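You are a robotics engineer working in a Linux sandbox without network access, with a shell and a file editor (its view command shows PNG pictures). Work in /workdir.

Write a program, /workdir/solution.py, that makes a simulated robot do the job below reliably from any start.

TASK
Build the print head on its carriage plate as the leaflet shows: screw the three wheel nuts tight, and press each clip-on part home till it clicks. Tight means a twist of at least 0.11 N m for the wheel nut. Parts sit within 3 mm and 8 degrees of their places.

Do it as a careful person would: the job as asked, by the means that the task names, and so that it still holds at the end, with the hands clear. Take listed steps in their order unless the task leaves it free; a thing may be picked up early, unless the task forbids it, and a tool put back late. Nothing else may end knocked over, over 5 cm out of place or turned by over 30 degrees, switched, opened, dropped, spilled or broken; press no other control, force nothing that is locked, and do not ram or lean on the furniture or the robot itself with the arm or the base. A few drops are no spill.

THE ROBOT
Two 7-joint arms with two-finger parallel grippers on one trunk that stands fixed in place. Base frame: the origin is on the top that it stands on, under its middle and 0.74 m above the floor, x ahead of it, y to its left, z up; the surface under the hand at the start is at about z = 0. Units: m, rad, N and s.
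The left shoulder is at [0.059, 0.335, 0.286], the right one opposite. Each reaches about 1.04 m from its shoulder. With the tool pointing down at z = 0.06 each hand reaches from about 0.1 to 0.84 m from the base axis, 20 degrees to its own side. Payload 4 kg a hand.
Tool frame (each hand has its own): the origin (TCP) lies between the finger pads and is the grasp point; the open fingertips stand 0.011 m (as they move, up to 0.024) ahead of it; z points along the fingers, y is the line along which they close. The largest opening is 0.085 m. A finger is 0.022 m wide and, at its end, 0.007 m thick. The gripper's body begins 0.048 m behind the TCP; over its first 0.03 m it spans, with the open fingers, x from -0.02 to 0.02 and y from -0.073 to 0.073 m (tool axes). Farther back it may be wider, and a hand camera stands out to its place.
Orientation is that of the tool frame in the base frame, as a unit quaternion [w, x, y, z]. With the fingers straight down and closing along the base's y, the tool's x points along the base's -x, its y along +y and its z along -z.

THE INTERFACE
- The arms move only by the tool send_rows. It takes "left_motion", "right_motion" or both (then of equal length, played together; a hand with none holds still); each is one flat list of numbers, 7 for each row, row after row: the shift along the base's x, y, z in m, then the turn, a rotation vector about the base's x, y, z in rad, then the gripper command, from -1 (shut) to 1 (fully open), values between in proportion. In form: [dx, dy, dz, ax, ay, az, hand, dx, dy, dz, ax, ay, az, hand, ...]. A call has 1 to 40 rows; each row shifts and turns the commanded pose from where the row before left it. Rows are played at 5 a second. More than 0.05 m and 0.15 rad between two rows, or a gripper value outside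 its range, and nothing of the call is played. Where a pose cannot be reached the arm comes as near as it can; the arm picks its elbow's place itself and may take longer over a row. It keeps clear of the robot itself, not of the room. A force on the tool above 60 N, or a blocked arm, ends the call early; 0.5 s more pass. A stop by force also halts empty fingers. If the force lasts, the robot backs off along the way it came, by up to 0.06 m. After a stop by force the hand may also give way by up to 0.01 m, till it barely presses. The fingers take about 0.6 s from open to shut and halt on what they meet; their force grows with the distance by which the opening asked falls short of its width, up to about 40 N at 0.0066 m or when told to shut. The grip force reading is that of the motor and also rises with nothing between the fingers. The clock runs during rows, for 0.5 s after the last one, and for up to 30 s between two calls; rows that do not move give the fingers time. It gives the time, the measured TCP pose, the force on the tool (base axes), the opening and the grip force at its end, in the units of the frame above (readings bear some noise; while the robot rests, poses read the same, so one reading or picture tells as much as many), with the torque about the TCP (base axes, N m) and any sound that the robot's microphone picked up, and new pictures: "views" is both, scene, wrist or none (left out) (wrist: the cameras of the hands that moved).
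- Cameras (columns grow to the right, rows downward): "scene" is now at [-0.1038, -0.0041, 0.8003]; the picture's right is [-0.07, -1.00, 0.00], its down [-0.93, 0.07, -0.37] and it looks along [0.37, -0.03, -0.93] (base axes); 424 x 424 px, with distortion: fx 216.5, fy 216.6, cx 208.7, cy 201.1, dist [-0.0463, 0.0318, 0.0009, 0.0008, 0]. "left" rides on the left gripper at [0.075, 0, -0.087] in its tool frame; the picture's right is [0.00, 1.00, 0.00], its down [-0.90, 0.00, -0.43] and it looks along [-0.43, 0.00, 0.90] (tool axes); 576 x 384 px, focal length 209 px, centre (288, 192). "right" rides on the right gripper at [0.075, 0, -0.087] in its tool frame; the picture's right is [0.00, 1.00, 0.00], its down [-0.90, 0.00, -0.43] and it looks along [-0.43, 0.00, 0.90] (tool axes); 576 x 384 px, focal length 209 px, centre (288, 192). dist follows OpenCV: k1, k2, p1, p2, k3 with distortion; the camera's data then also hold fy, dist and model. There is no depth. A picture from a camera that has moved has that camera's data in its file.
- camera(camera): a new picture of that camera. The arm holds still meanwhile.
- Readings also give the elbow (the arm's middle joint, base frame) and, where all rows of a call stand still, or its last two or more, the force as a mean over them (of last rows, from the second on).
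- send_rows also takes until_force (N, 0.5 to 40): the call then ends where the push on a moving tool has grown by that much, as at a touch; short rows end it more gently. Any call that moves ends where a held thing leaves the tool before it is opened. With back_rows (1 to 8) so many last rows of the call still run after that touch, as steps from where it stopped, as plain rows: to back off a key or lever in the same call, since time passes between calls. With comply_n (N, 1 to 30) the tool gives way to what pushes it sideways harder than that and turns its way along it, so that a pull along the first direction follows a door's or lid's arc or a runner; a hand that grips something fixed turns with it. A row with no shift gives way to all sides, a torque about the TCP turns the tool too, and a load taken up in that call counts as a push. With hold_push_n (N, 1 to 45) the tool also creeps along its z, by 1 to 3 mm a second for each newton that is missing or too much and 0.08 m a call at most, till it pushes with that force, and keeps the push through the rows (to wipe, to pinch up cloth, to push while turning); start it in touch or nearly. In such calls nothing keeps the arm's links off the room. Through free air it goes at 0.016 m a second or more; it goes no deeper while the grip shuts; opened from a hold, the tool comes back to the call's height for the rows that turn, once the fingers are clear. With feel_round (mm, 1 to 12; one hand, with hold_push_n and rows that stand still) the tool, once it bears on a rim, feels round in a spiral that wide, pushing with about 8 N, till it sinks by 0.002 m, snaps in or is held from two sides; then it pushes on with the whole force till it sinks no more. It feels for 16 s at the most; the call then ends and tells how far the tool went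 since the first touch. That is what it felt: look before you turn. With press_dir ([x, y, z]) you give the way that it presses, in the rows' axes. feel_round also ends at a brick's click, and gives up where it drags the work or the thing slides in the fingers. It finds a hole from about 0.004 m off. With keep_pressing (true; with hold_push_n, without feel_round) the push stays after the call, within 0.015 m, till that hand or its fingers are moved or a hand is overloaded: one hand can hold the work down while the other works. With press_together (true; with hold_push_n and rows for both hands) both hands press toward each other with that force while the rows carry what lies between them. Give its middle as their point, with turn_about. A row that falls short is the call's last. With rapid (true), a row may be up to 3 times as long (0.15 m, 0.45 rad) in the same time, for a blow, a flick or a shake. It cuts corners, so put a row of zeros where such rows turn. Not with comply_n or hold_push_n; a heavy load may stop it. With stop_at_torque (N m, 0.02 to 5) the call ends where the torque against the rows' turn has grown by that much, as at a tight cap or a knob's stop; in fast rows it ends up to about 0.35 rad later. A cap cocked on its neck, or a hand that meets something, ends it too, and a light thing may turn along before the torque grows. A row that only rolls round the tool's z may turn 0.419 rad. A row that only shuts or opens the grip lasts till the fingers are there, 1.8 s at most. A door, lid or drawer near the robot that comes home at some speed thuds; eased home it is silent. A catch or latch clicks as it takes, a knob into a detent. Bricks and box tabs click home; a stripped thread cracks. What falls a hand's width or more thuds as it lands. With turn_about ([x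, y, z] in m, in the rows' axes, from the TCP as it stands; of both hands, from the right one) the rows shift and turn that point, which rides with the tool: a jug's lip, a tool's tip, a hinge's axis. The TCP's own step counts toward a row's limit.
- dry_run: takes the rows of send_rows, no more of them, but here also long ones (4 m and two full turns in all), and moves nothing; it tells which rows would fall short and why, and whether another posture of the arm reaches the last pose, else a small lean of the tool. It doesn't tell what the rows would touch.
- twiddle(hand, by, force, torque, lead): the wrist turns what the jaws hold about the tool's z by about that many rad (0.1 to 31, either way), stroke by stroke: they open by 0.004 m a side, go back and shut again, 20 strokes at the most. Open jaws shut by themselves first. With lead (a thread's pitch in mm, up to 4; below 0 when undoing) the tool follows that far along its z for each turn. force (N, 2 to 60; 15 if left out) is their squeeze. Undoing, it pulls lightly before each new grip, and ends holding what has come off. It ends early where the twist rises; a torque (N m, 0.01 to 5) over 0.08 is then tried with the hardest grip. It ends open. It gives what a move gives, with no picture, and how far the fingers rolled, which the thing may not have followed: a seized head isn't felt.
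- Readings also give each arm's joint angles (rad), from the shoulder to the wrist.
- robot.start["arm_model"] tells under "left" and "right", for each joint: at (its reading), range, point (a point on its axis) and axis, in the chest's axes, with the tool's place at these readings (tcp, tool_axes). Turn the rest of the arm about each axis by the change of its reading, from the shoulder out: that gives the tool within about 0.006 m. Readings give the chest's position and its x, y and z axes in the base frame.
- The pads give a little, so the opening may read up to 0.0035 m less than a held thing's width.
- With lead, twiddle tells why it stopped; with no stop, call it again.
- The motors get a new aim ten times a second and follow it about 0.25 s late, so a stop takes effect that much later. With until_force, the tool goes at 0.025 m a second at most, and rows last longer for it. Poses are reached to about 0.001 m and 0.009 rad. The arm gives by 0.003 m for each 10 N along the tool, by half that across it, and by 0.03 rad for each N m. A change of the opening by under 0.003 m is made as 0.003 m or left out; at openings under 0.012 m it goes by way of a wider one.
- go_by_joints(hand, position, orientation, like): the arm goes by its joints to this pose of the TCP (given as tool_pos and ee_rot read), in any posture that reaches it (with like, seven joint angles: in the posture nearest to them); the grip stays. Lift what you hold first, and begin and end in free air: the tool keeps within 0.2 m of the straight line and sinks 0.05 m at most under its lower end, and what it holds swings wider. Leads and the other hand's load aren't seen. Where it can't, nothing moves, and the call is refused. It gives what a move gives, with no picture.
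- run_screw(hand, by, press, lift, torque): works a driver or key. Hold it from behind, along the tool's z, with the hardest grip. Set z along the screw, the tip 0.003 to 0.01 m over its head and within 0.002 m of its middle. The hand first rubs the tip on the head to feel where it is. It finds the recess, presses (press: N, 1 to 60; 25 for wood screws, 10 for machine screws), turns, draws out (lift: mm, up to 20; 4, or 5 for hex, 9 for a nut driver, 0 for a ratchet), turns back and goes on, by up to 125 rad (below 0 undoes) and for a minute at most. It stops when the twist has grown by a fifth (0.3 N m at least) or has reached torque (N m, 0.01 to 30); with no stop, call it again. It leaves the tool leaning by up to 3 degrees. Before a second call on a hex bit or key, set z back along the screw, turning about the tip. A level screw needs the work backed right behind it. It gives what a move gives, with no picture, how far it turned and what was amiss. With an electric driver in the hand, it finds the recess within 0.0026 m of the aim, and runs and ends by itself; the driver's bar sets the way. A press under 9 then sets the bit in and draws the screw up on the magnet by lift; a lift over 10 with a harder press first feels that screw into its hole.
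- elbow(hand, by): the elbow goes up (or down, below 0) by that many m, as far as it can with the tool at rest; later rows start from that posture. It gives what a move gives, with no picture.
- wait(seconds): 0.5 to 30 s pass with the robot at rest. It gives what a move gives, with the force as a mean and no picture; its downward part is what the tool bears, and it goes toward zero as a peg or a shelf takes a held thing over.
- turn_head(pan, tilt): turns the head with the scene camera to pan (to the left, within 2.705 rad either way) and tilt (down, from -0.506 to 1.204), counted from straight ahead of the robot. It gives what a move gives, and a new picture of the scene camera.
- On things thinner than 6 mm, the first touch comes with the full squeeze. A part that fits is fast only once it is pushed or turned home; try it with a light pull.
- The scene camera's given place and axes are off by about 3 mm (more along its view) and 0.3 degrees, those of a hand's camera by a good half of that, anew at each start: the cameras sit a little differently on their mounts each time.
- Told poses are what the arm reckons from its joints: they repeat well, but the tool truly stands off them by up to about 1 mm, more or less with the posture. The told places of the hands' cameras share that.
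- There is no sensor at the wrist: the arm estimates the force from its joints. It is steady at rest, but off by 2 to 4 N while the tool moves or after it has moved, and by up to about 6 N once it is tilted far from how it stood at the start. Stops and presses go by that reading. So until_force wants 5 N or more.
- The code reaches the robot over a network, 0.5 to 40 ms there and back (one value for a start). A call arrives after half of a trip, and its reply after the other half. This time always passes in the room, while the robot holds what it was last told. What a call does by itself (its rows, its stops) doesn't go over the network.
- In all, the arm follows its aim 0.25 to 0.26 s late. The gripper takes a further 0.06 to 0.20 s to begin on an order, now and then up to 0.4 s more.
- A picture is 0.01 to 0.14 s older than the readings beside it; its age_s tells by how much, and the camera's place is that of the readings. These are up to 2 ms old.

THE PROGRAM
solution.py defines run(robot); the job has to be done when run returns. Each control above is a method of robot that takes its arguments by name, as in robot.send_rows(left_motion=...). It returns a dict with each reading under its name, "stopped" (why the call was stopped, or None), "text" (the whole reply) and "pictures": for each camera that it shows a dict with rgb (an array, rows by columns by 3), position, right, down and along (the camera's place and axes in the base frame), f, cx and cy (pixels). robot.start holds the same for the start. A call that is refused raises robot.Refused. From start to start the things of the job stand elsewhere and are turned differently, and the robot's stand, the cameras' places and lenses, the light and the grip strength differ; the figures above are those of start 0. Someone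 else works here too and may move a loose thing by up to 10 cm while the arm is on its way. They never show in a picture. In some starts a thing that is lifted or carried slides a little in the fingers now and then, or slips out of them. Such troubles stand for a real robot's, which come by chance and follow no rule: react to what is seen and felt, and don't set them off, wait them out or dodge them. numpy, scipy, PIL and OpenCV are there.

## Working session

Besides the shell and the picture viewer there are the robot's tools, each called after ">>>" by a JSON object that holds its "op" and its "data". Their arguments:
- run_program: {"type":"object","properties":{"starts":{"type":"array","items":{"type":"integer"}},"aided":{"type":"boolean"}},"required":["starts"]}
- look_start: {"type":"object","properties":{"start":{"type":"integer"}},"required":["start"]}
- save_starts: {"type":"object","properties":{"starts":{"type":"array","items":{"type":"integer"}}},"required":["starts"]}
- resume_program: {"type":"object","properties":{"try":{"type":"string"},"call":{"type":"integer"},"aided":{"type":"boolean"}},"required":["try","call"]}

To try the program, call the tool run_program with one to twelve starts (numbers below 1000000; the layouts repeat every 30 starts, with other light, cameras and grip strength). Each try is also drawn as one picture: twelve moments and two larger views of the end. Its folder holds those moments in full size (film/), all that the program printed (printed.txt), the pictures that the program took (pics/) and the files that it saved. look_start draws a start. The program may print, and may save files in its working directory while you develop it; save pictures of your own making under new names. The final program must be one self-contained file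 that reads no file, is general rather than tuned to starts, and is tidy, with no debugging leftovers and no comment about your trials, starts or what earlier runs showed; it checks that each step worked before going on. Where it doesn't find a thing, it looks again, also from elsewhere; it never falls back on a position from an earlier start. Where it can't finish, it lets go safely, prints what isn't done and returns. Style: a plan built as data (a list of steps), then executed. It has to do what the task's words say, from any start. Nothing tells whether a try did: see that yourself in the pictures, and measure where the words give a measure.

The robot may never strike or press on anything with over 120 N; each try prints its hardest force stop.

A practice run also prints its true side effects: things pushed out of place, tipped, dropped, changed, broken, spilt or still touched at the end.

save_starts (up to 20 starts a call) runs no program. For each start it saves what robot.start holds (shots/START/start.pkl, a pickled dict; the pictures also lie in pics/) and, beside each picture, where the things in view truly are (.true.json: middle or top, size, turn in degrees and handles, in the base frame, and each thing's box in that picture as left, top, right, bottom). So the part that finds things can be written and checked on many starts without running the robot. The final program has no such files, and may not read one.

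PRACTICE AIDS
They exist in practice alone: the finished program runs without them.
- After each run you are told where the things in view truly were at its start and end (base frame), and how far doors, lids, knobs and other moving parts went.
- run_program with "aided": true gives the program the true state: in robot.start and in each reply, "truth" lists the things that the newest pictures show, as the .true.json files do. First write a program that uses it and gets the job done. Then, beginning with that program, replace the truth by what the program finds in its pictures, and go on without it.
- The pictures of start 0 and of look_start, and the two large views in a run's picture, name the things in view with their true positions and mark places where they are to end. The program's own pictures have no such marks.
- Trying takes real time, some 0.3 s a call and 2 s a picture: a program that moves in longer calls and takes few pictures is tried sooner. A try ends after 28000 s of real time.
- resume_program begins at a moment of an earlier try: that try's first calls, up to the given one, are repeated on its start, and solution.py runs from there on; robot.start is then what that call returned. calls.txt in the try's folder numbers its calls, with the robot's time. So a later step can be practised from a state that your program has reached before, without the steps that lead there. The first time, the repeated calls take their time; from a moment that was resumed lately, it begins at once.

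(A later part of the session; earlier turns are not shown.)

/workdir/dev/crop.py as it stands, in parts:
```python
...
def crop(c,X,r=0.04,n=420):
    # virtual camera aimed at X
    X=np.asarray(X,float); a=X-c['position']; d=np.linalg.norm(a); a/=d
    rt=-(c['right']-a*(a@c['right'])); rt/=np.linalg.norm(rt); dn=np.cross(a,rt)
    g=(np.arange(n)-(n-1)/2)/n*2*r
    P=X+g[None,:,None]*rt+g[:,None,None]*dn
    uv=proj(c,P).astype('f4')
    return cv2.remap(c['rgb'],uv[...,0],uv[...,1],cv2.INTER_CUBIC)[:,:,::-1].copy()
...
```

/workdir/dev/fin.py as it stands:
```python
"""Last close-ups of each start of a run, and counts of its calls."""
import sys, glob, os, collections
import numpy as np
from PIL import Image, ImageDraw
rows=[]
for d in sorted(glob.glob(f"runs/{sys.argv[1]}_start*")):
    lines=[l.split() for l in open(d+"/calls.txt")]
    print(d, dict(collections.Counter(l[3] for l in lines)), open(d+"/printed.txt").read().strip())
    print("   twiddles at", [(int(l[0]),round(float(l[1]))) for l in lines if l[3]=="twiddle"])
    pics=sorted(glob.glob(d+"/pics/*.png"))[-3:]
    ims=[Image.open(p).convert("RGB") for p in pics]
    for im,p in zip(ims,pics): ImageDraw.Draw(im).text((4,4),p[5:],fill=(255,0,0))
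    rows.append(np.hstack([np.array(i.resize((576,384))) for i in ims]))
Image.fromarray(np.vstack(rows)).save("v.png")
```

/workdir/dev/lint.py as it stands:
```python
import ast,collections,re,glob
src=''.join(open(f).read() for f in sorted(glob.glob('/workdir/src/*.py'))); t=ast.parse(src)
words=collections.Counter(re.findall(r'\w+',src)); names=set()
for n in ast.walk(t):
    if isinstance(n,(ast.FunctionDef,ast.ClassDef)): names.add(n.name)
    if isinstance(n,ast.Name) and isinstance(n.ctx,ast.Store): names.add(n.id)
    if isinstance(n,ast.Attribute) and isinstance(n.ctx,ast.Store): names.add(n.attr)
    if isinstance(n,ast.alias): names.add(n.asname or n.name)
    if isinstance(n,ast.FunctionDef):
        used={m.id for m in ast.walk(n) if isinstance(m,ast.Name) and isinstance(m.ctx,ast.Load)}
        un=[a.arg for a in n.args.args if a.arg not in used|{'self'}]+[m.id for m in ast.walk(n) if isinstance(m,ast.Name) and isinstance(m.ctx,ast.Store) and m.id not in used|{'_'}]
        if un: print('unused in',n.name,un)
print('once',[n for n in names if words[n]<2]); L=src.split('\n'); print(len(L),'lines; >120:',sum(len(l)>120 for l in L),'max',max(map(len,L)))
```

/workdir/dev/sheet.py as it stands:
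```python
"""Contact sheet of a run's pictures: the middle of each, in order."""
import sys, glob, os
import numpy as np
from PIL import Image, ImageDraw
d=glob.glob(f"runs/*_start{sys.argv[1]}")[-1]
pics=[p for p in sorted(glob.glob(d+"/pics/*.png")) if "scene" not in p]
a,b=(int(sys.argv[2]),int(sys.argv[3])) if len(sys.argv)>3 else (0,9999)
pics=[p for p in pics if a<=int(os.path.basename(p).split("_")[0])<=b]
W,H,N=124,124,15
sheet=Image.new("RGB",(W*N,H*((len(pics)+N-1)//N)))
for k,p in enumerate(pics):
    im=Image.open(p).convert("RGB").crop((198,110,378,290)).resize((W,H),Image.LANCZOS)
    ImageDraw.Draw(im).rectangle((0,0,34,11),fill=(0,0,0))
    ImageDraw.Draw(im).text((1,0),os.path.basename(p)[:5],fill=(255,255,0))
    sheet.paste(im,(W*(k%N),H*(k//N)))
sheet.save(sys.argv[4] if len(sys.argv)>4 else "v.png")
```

```bash
cd /workdir; python3 dev/fin.py 032; cp v.png fin032.png; sed -i 's/W,H,N=124,124,15/W,H,N=100,100,16/' dev/sheet.py; for s in 1044 1049 1022 1032 1025 1029 1036 1026 1031 1040 1047; do python3 dev/sheet.py $s 48 9999 sheet_$s.png; done; grep -il "thud\|slip\|left the tool" runs/03[012]_start*/*.txt
```

```text
runs/032_start1026 {'go_by_joints': 2, 'send_rows': 378, 'camera': 124, 'twiddle': 12} The print head is built.
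   twiddles at [(171, 341), (174, 413), (177, 453), (180, 466), (200, 558), (203, 630), (206, 670), (209, 682), (240, 790), (243, 861), (246, 899), (249, 911)]
runs/032_start1031 {'go_by_joints': 2, 'send_rows': 386, 'camera': 140, 'twiddle': 12} The print head is built.
   twiddles at [(165, 331), (168, 402), (171, 442), (174, 455), (209, 564), (212, 636), (215, 675), (218, 688), (238, 778), (241, 851), (244, 890), (247, 903)]
runs/032_start1040 {'go_by_joints': 2, 'send_rows': 426, 'camera': 159, 'twiddle': 12} The print head is built.
   twiddles at [(178, 369), (181, 441), (184, 488), (187, 501), (229, 645), (232, 716), (235, 754), (238, 767), (264, 889), (267, 962), (270, 1001), (273, 1014)]
runs/032_start1047 {'go_by_joints': 2, 'send_rows': 390, 'camera': 134, 'twiddle': 12} The print head is built.
   twiddles at [(213, 435), (216, 508), (219, 547), (222, 560), (242, 649), (245, 721), (248, 760), (251, 773), (288, 911), (291, 981), (294, 1020), (297, 1034)]
```

View /workdir/sheet_1040.png

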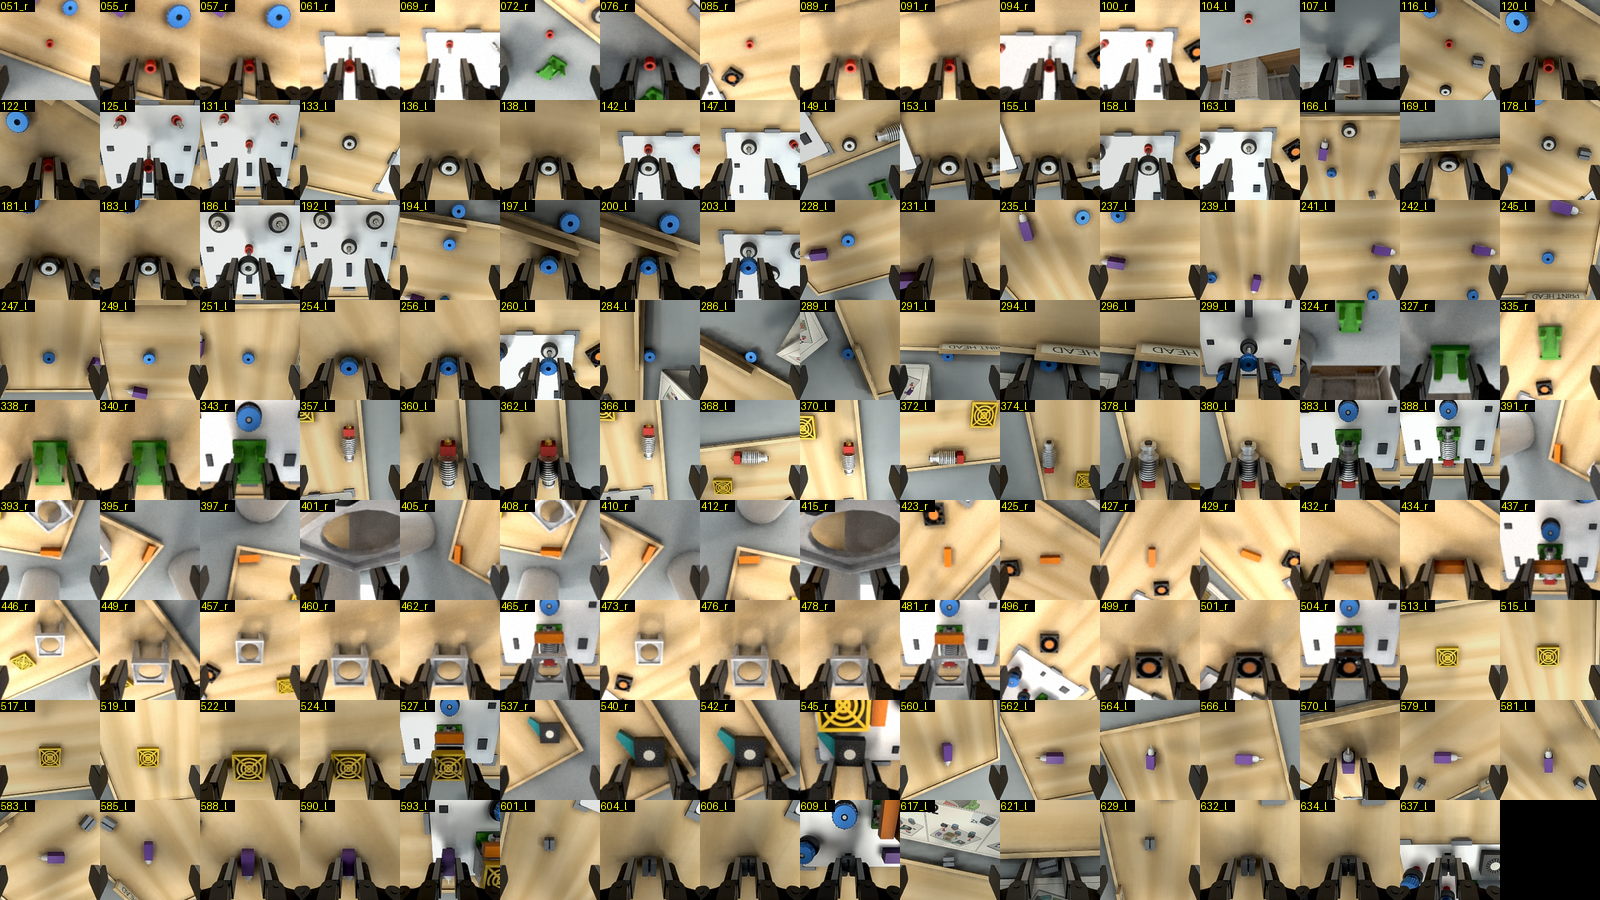

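View /workdir/sheet_1049.png

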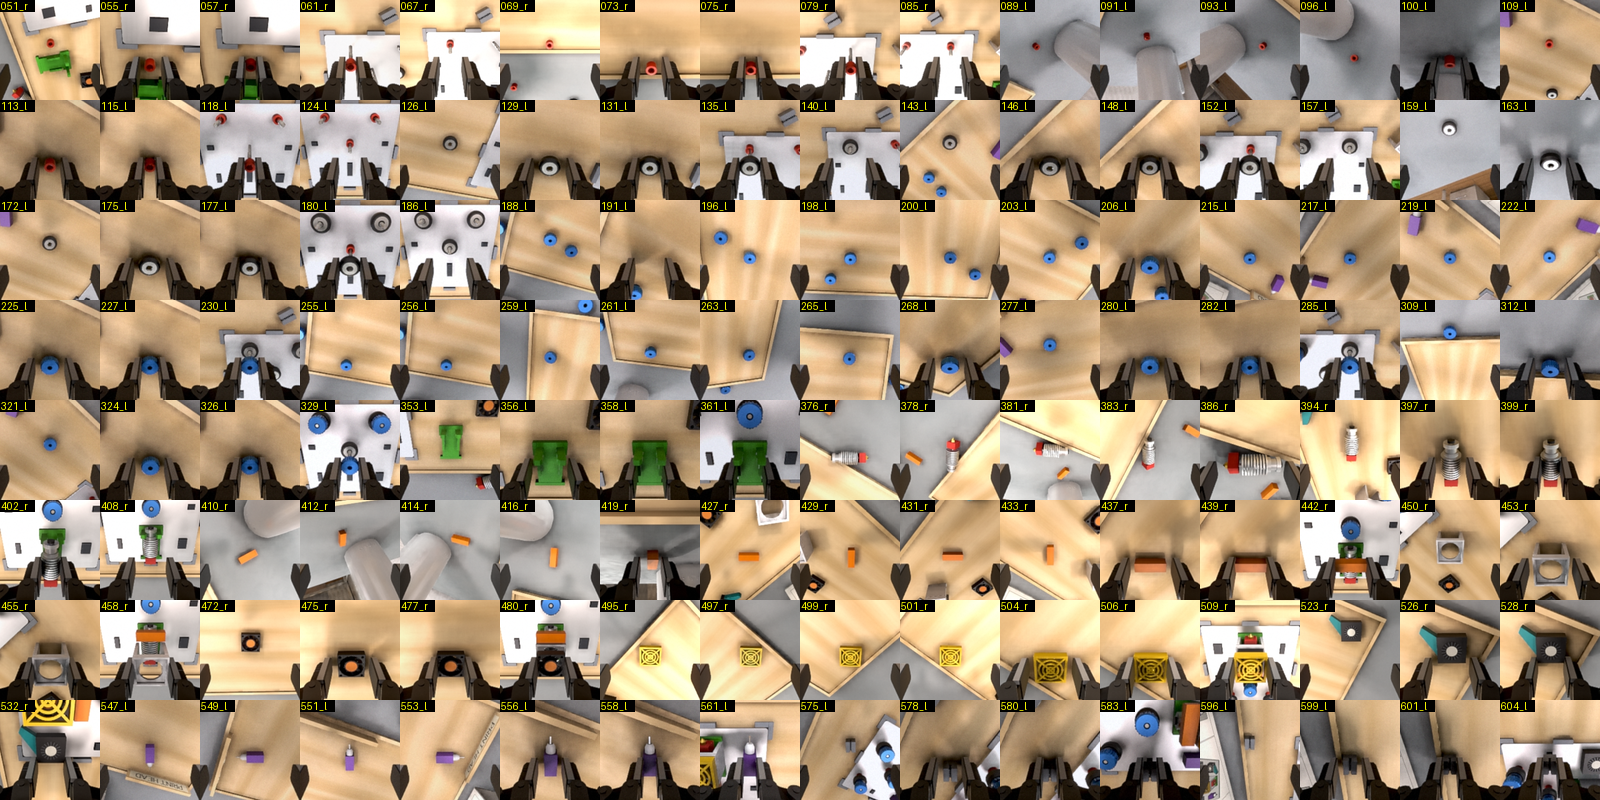

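View /workdir/sheet_1032.png

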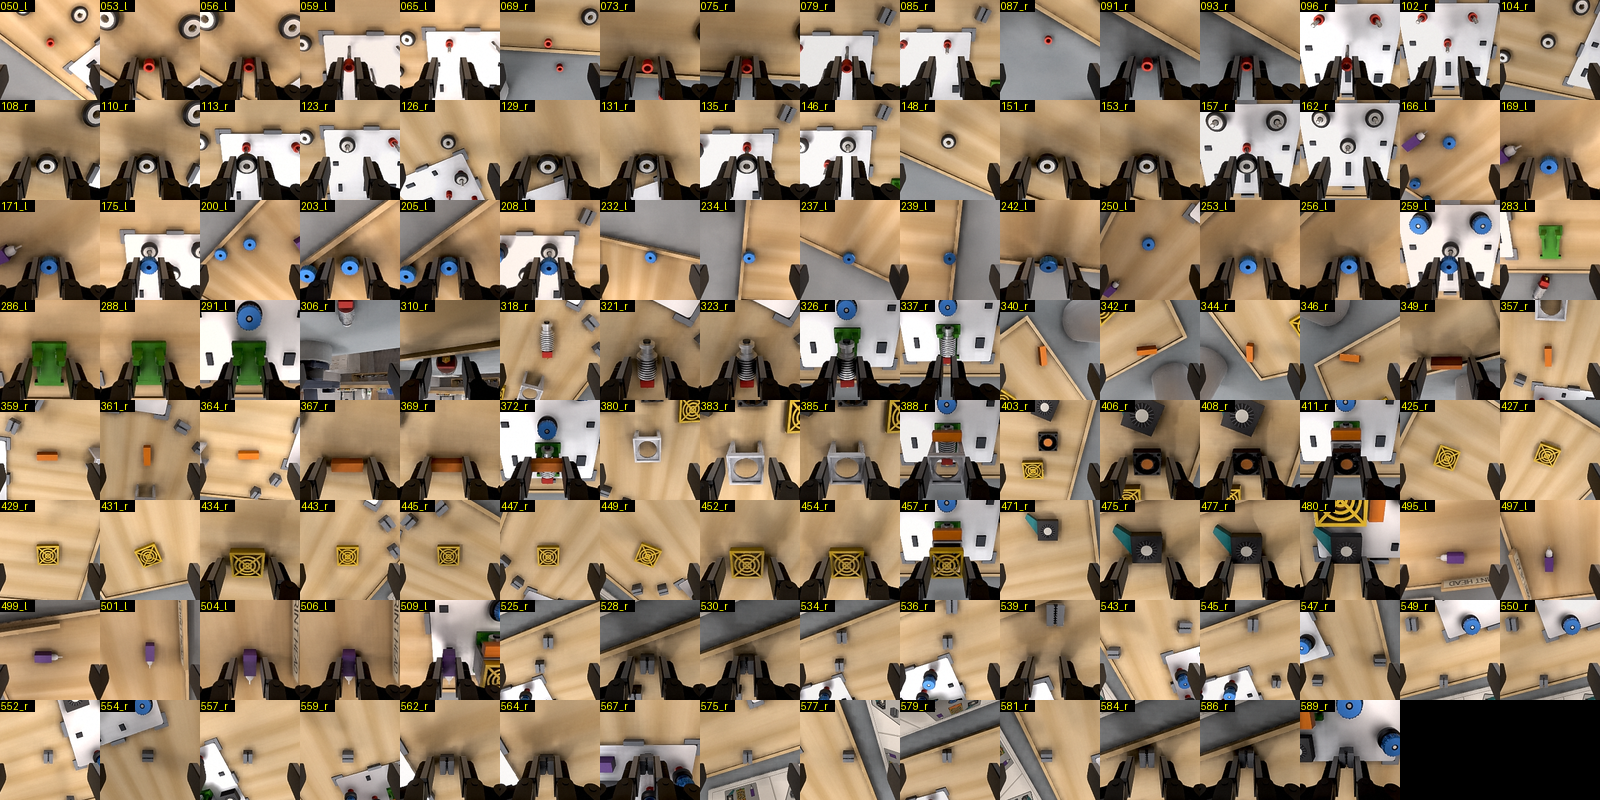

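View /workdir/sheet_1029.png

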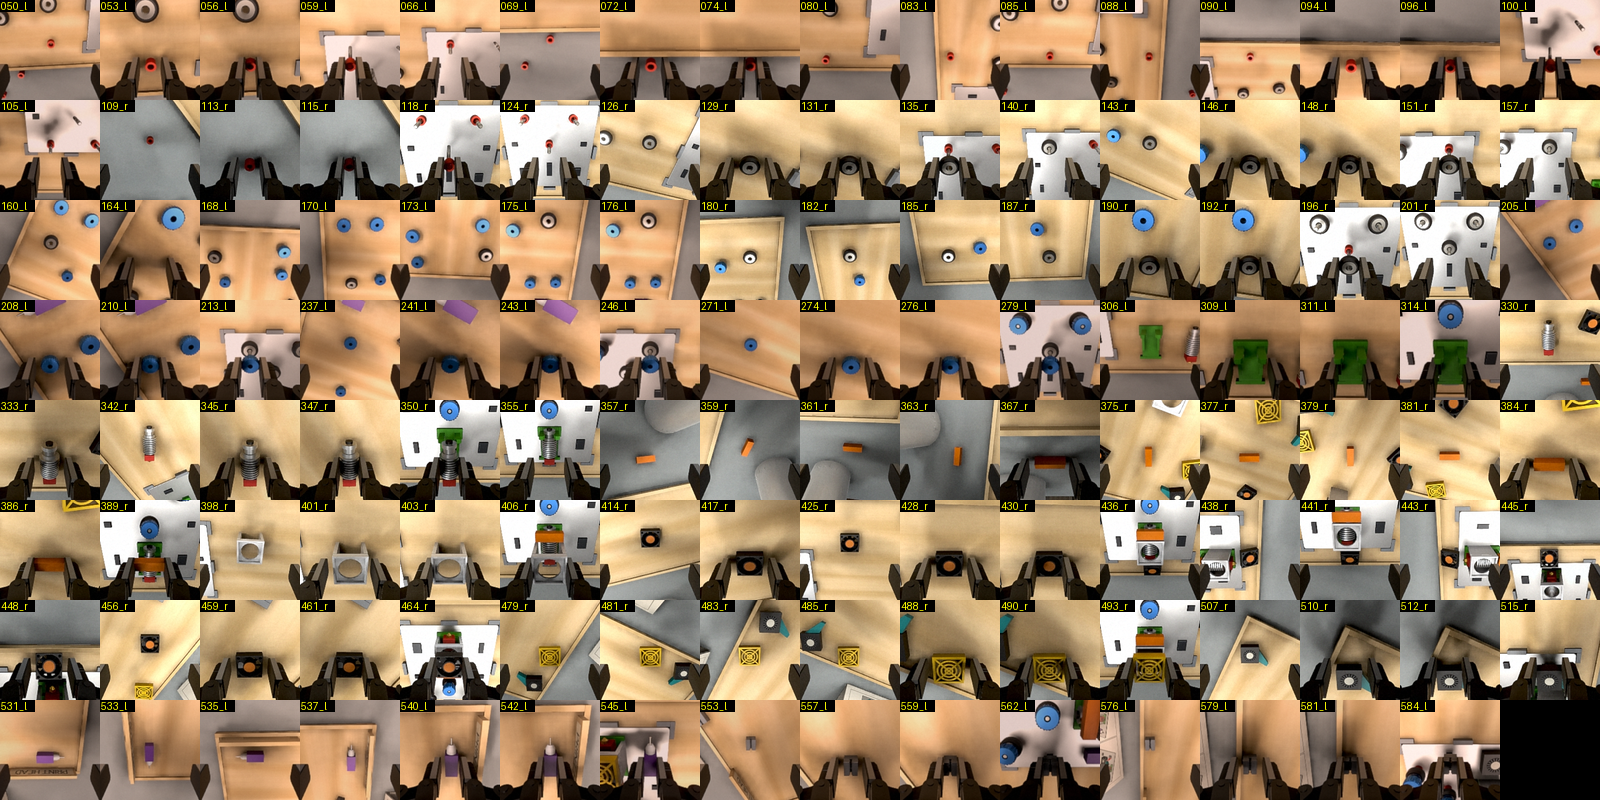

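View /workdir/sheet_1031.png

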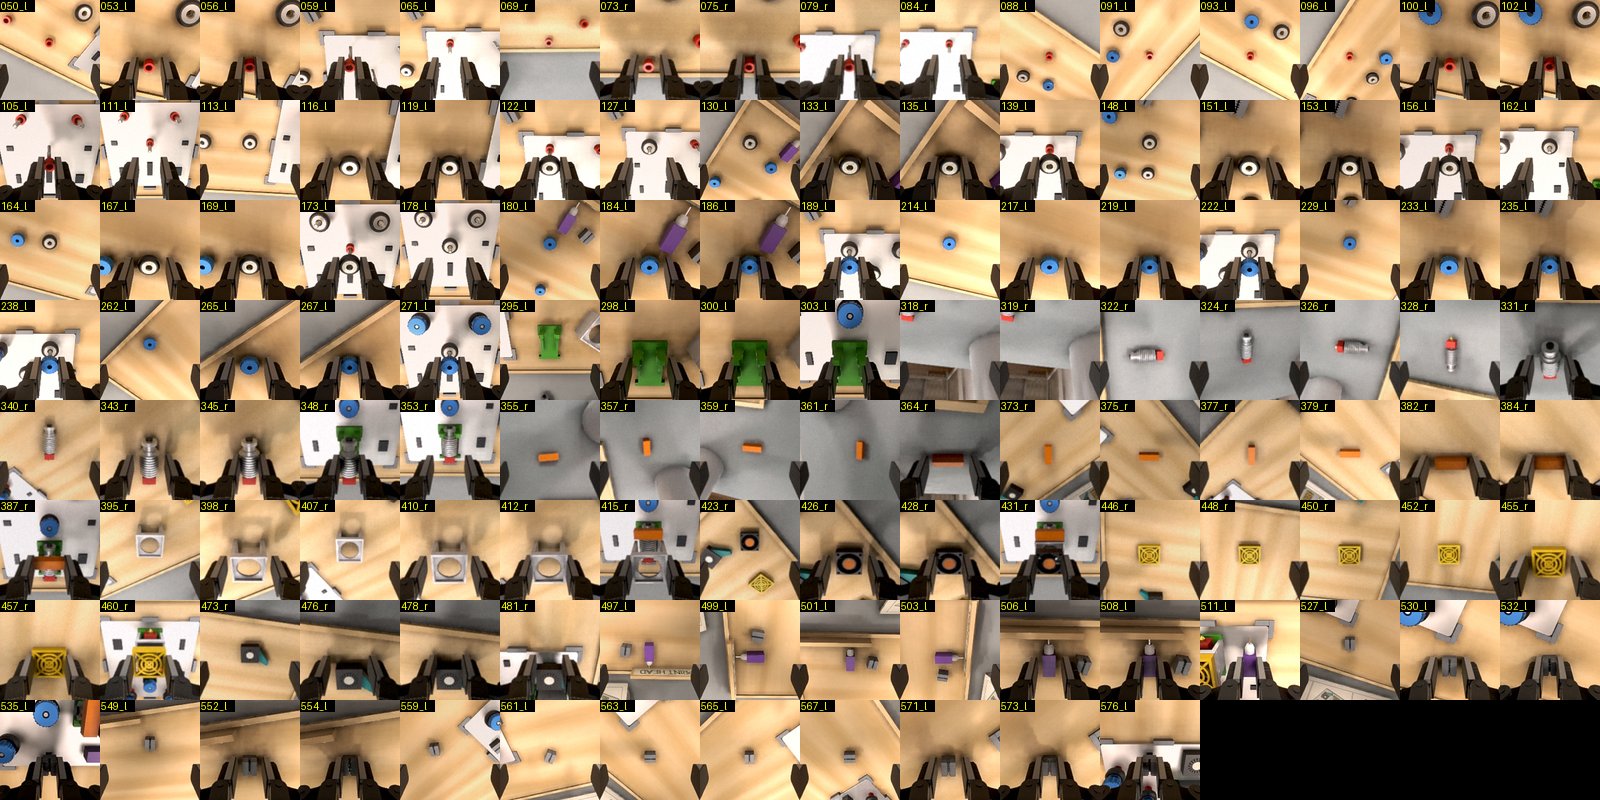

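View /workdir/sheet_1047.png

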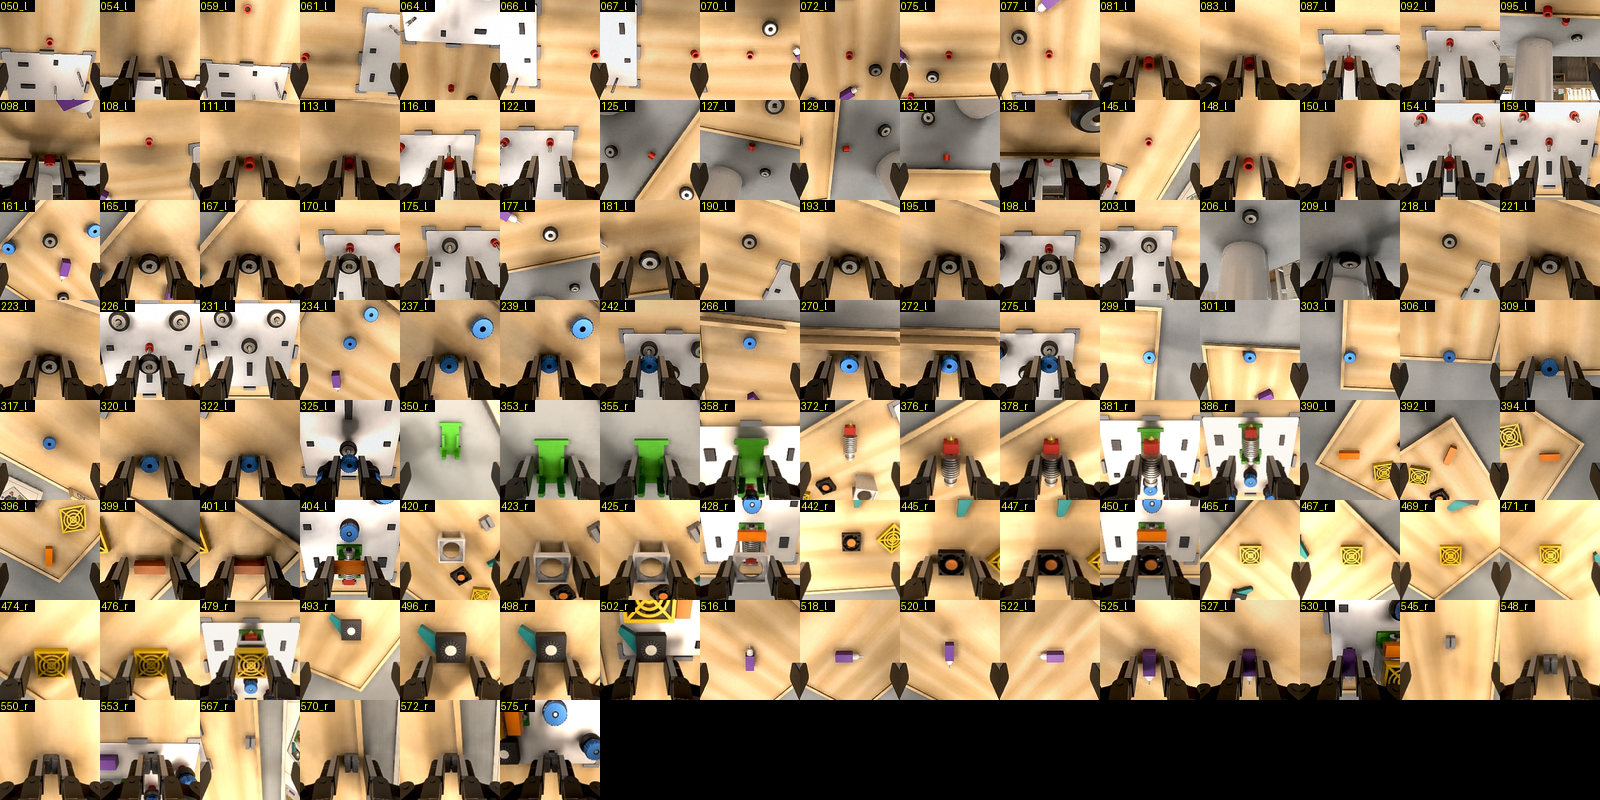

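View /workdir/sheet_1036.png

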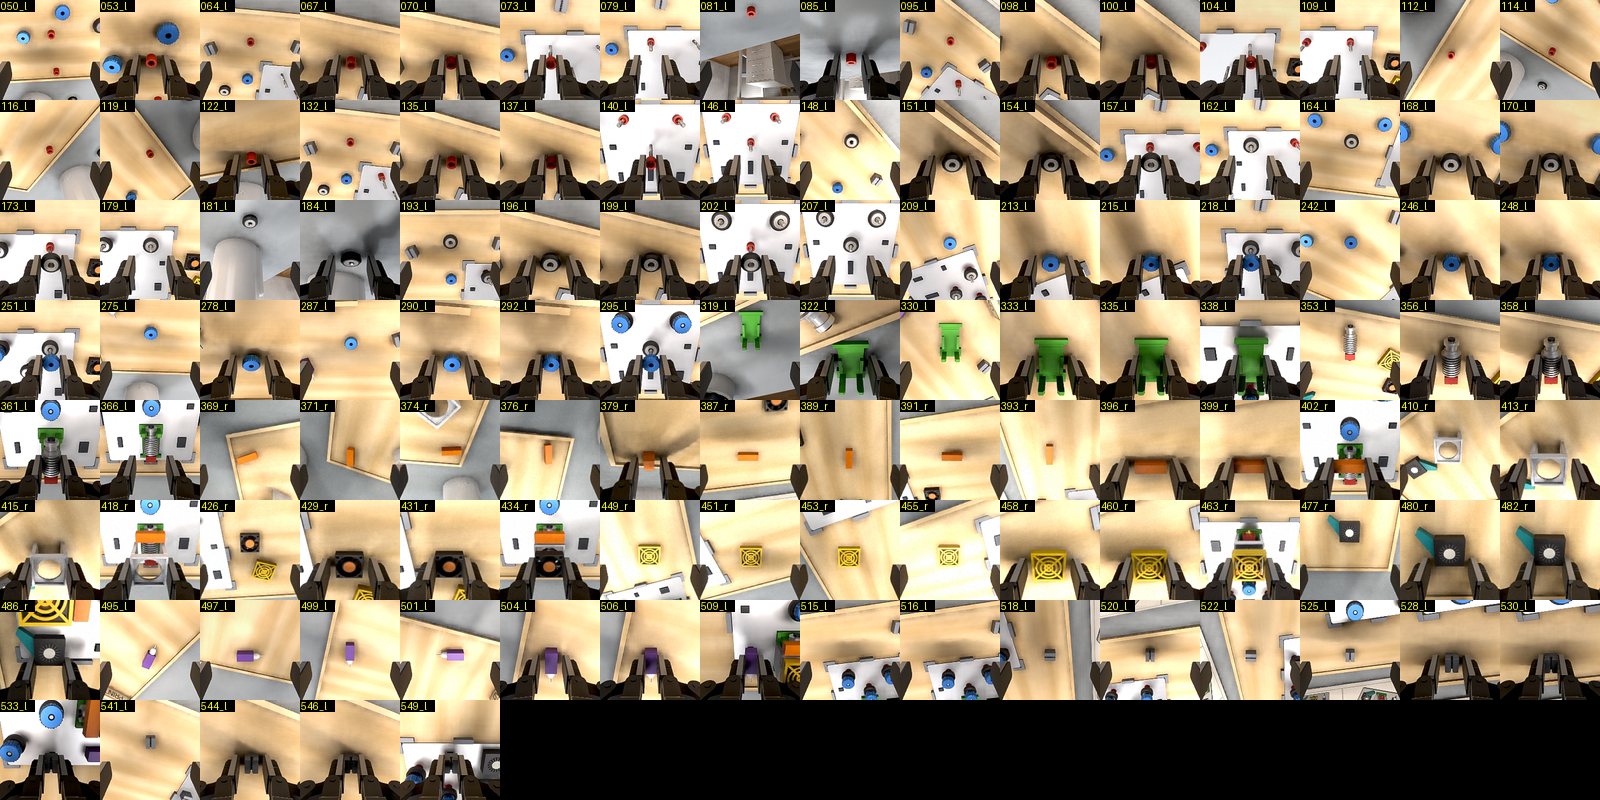

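View /workdir/sheet_1022.png

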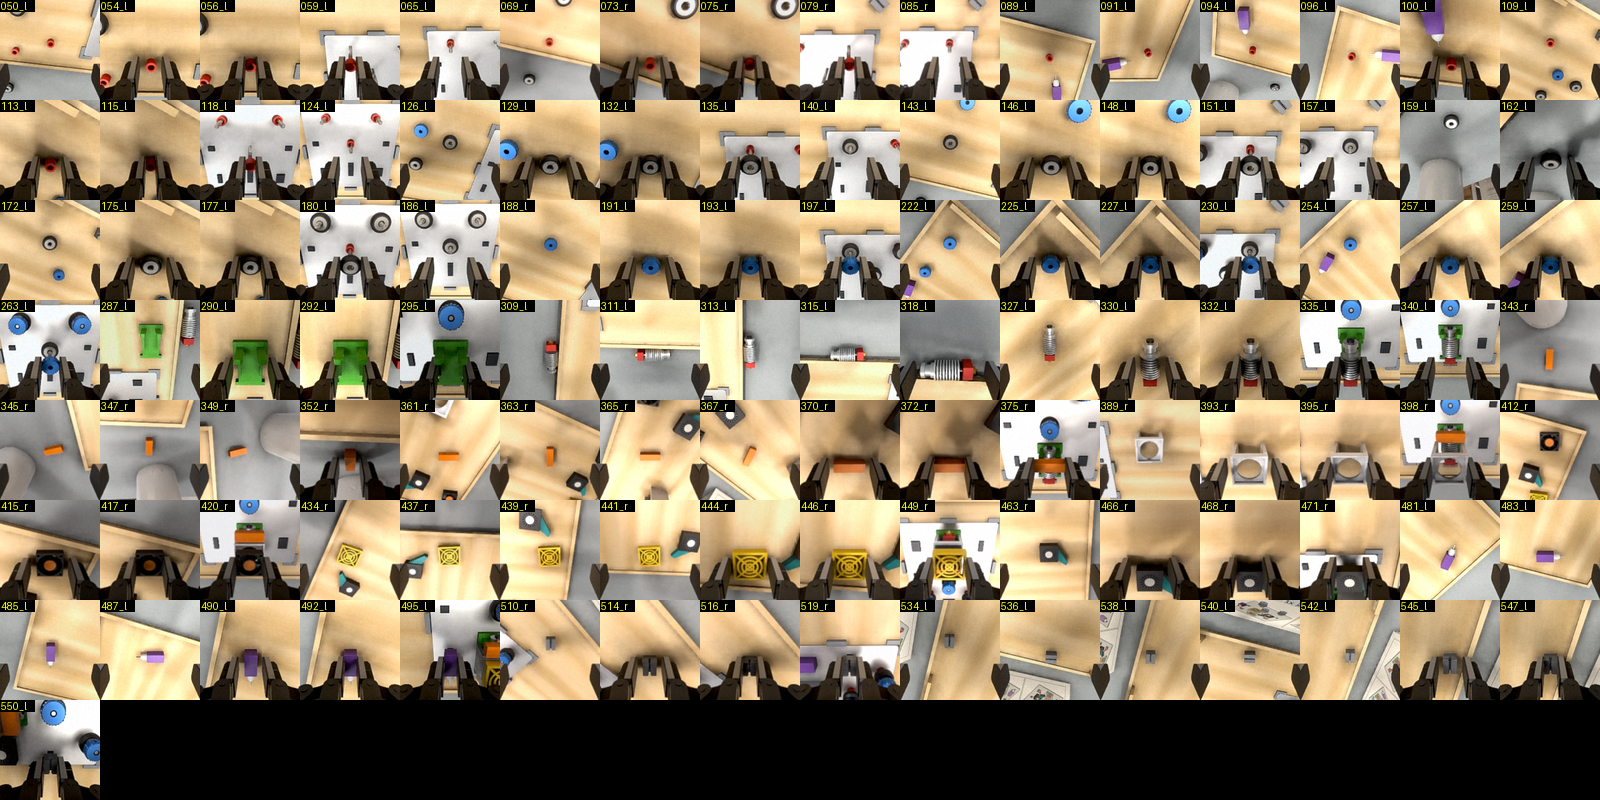

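View /workdir/sheet_1026.png

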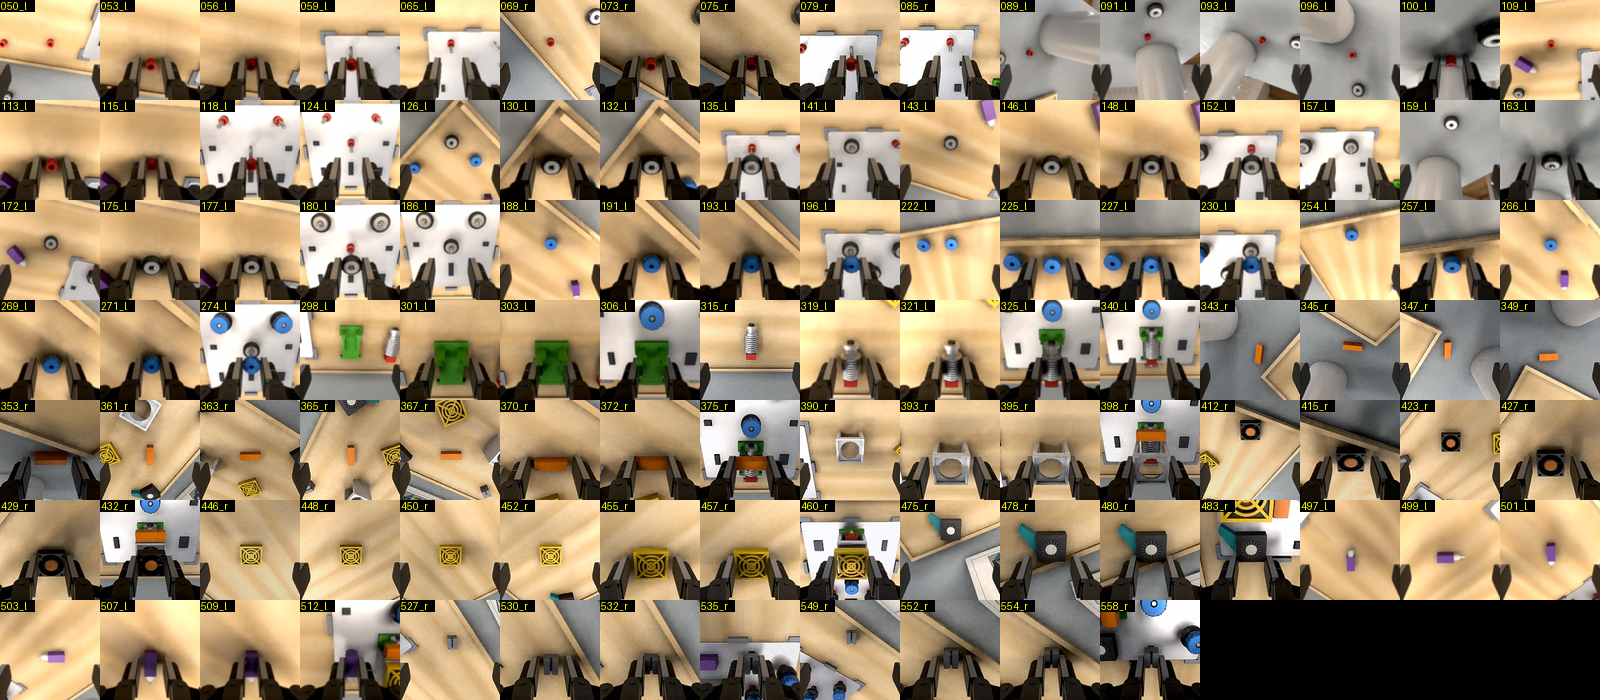

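View /workdir/sheet_1044.png

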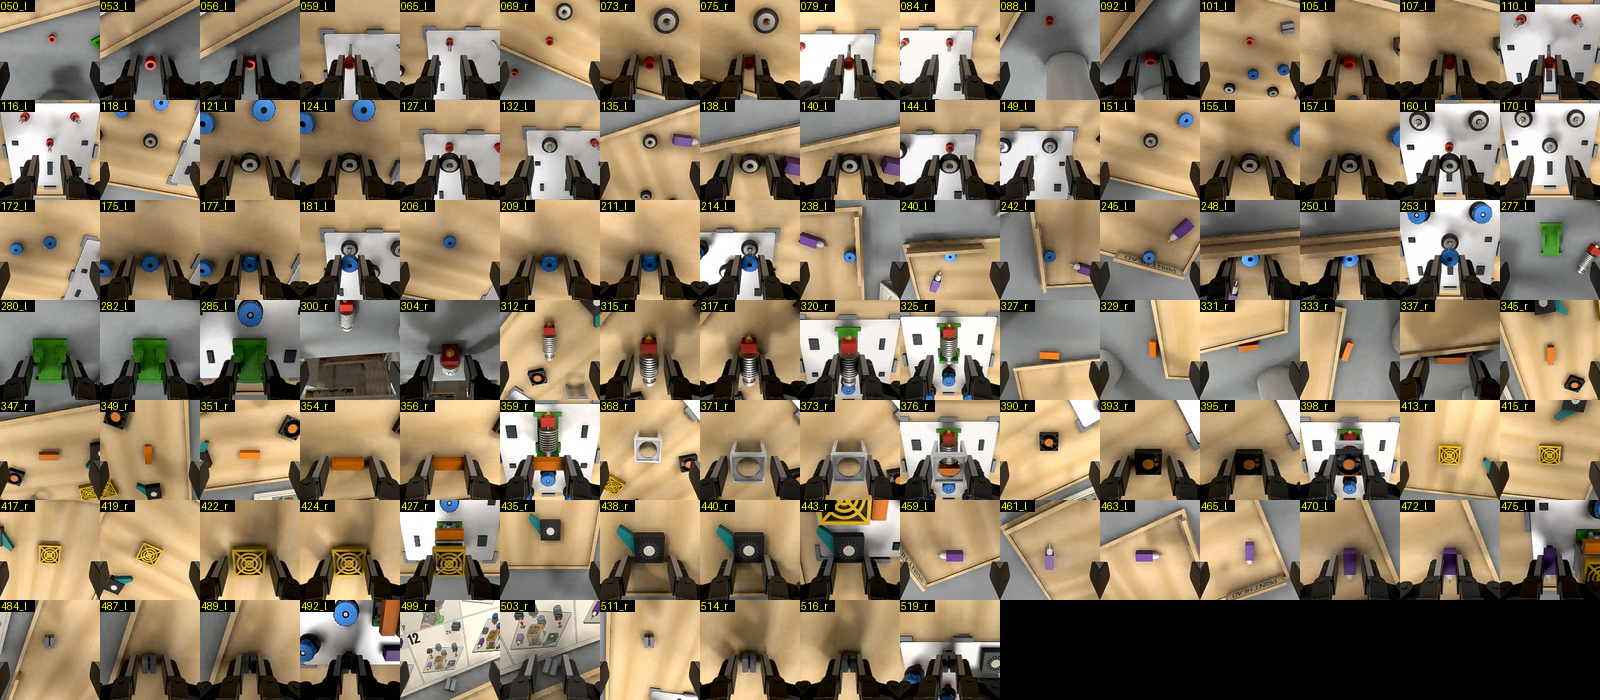

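View /workdir/sheet_1025.png

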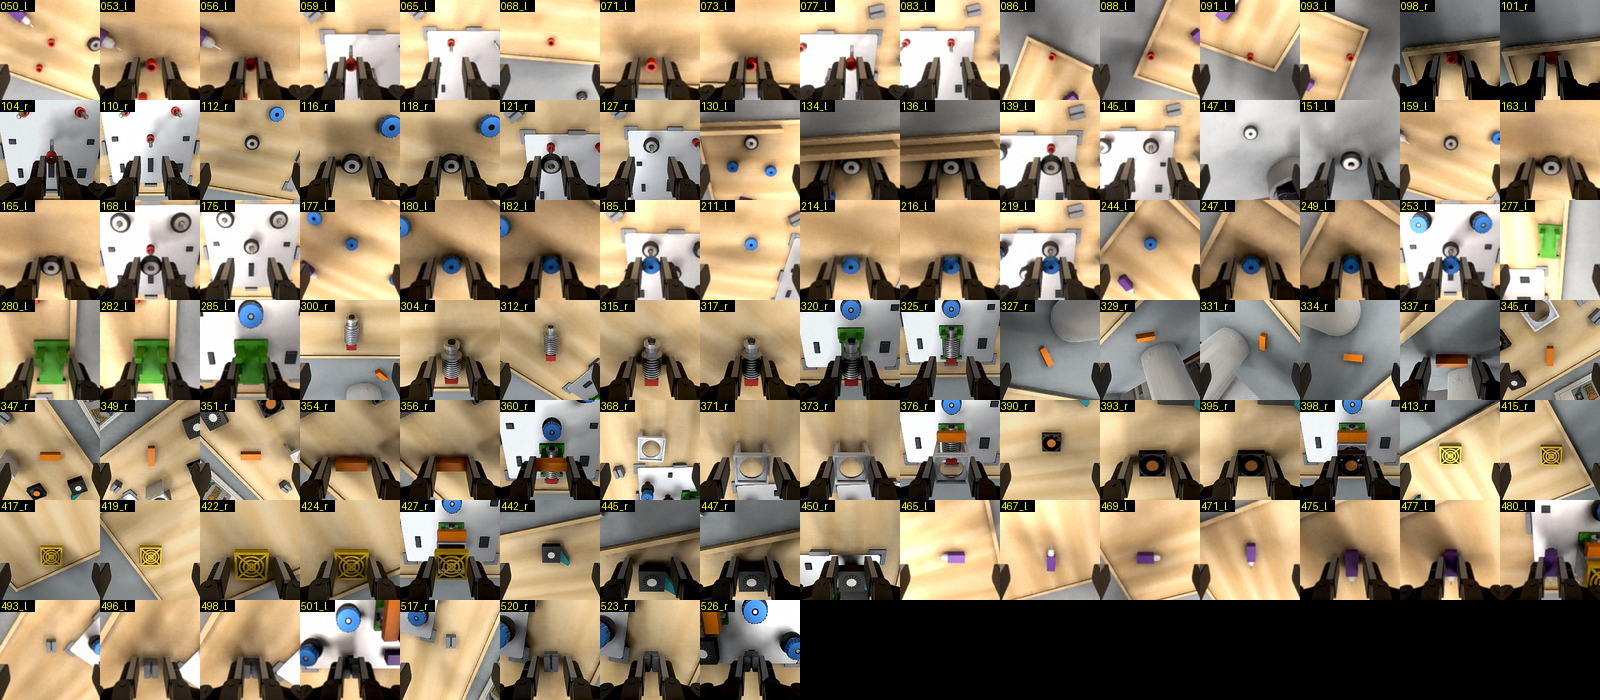

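```bash
cd /workdir
python3 - <<'E'
import glob
from PIL import Image, ImageDraw
import numpy as np
fs=sorted(glob.glob("runs/03[012]_start*/film/11_*.png"))
sheet=Image.new("RGB",(3*600,4*280))
for k,f in enumerate(fs):
    im=Image.open(f).convert("RGB"); w,h=im.size
    c=im.crop((int(.27*w),int(.36*h),int(.72*w),int(.57*h))).resize((600,280),Image.LANCZOS)
    ImageDraw.Draw(c).text((3,3),f[5:18],fill=(255,0,0))
    sheet.paste(c,(600*(k%3),280*(k//3)))
sheet.save("v.png"); print(im.size,len(fs))
E
md5sum solution.py runs/03[012]_start*/solution.py | cut -c1-32 | sort | uniq -c; python3 dev/lint.py; grep -n -i "start [0-9]\|trial[^s]\|debug\|run 0\|truth\|open(" solution.py; grep -n "print(" solution.py
```

```text
(640, 400) 12
     13 5a10677747fa7cac1cde7b8f4c336d08
once ['run', '__post_init__']
1989 lines; >120: 0 max 120
1985:        print(f"Stopped: {reason}.")
1988:    print("Not done: " + ", ".join(undone) + "." if undone else "The print head is built.")
```

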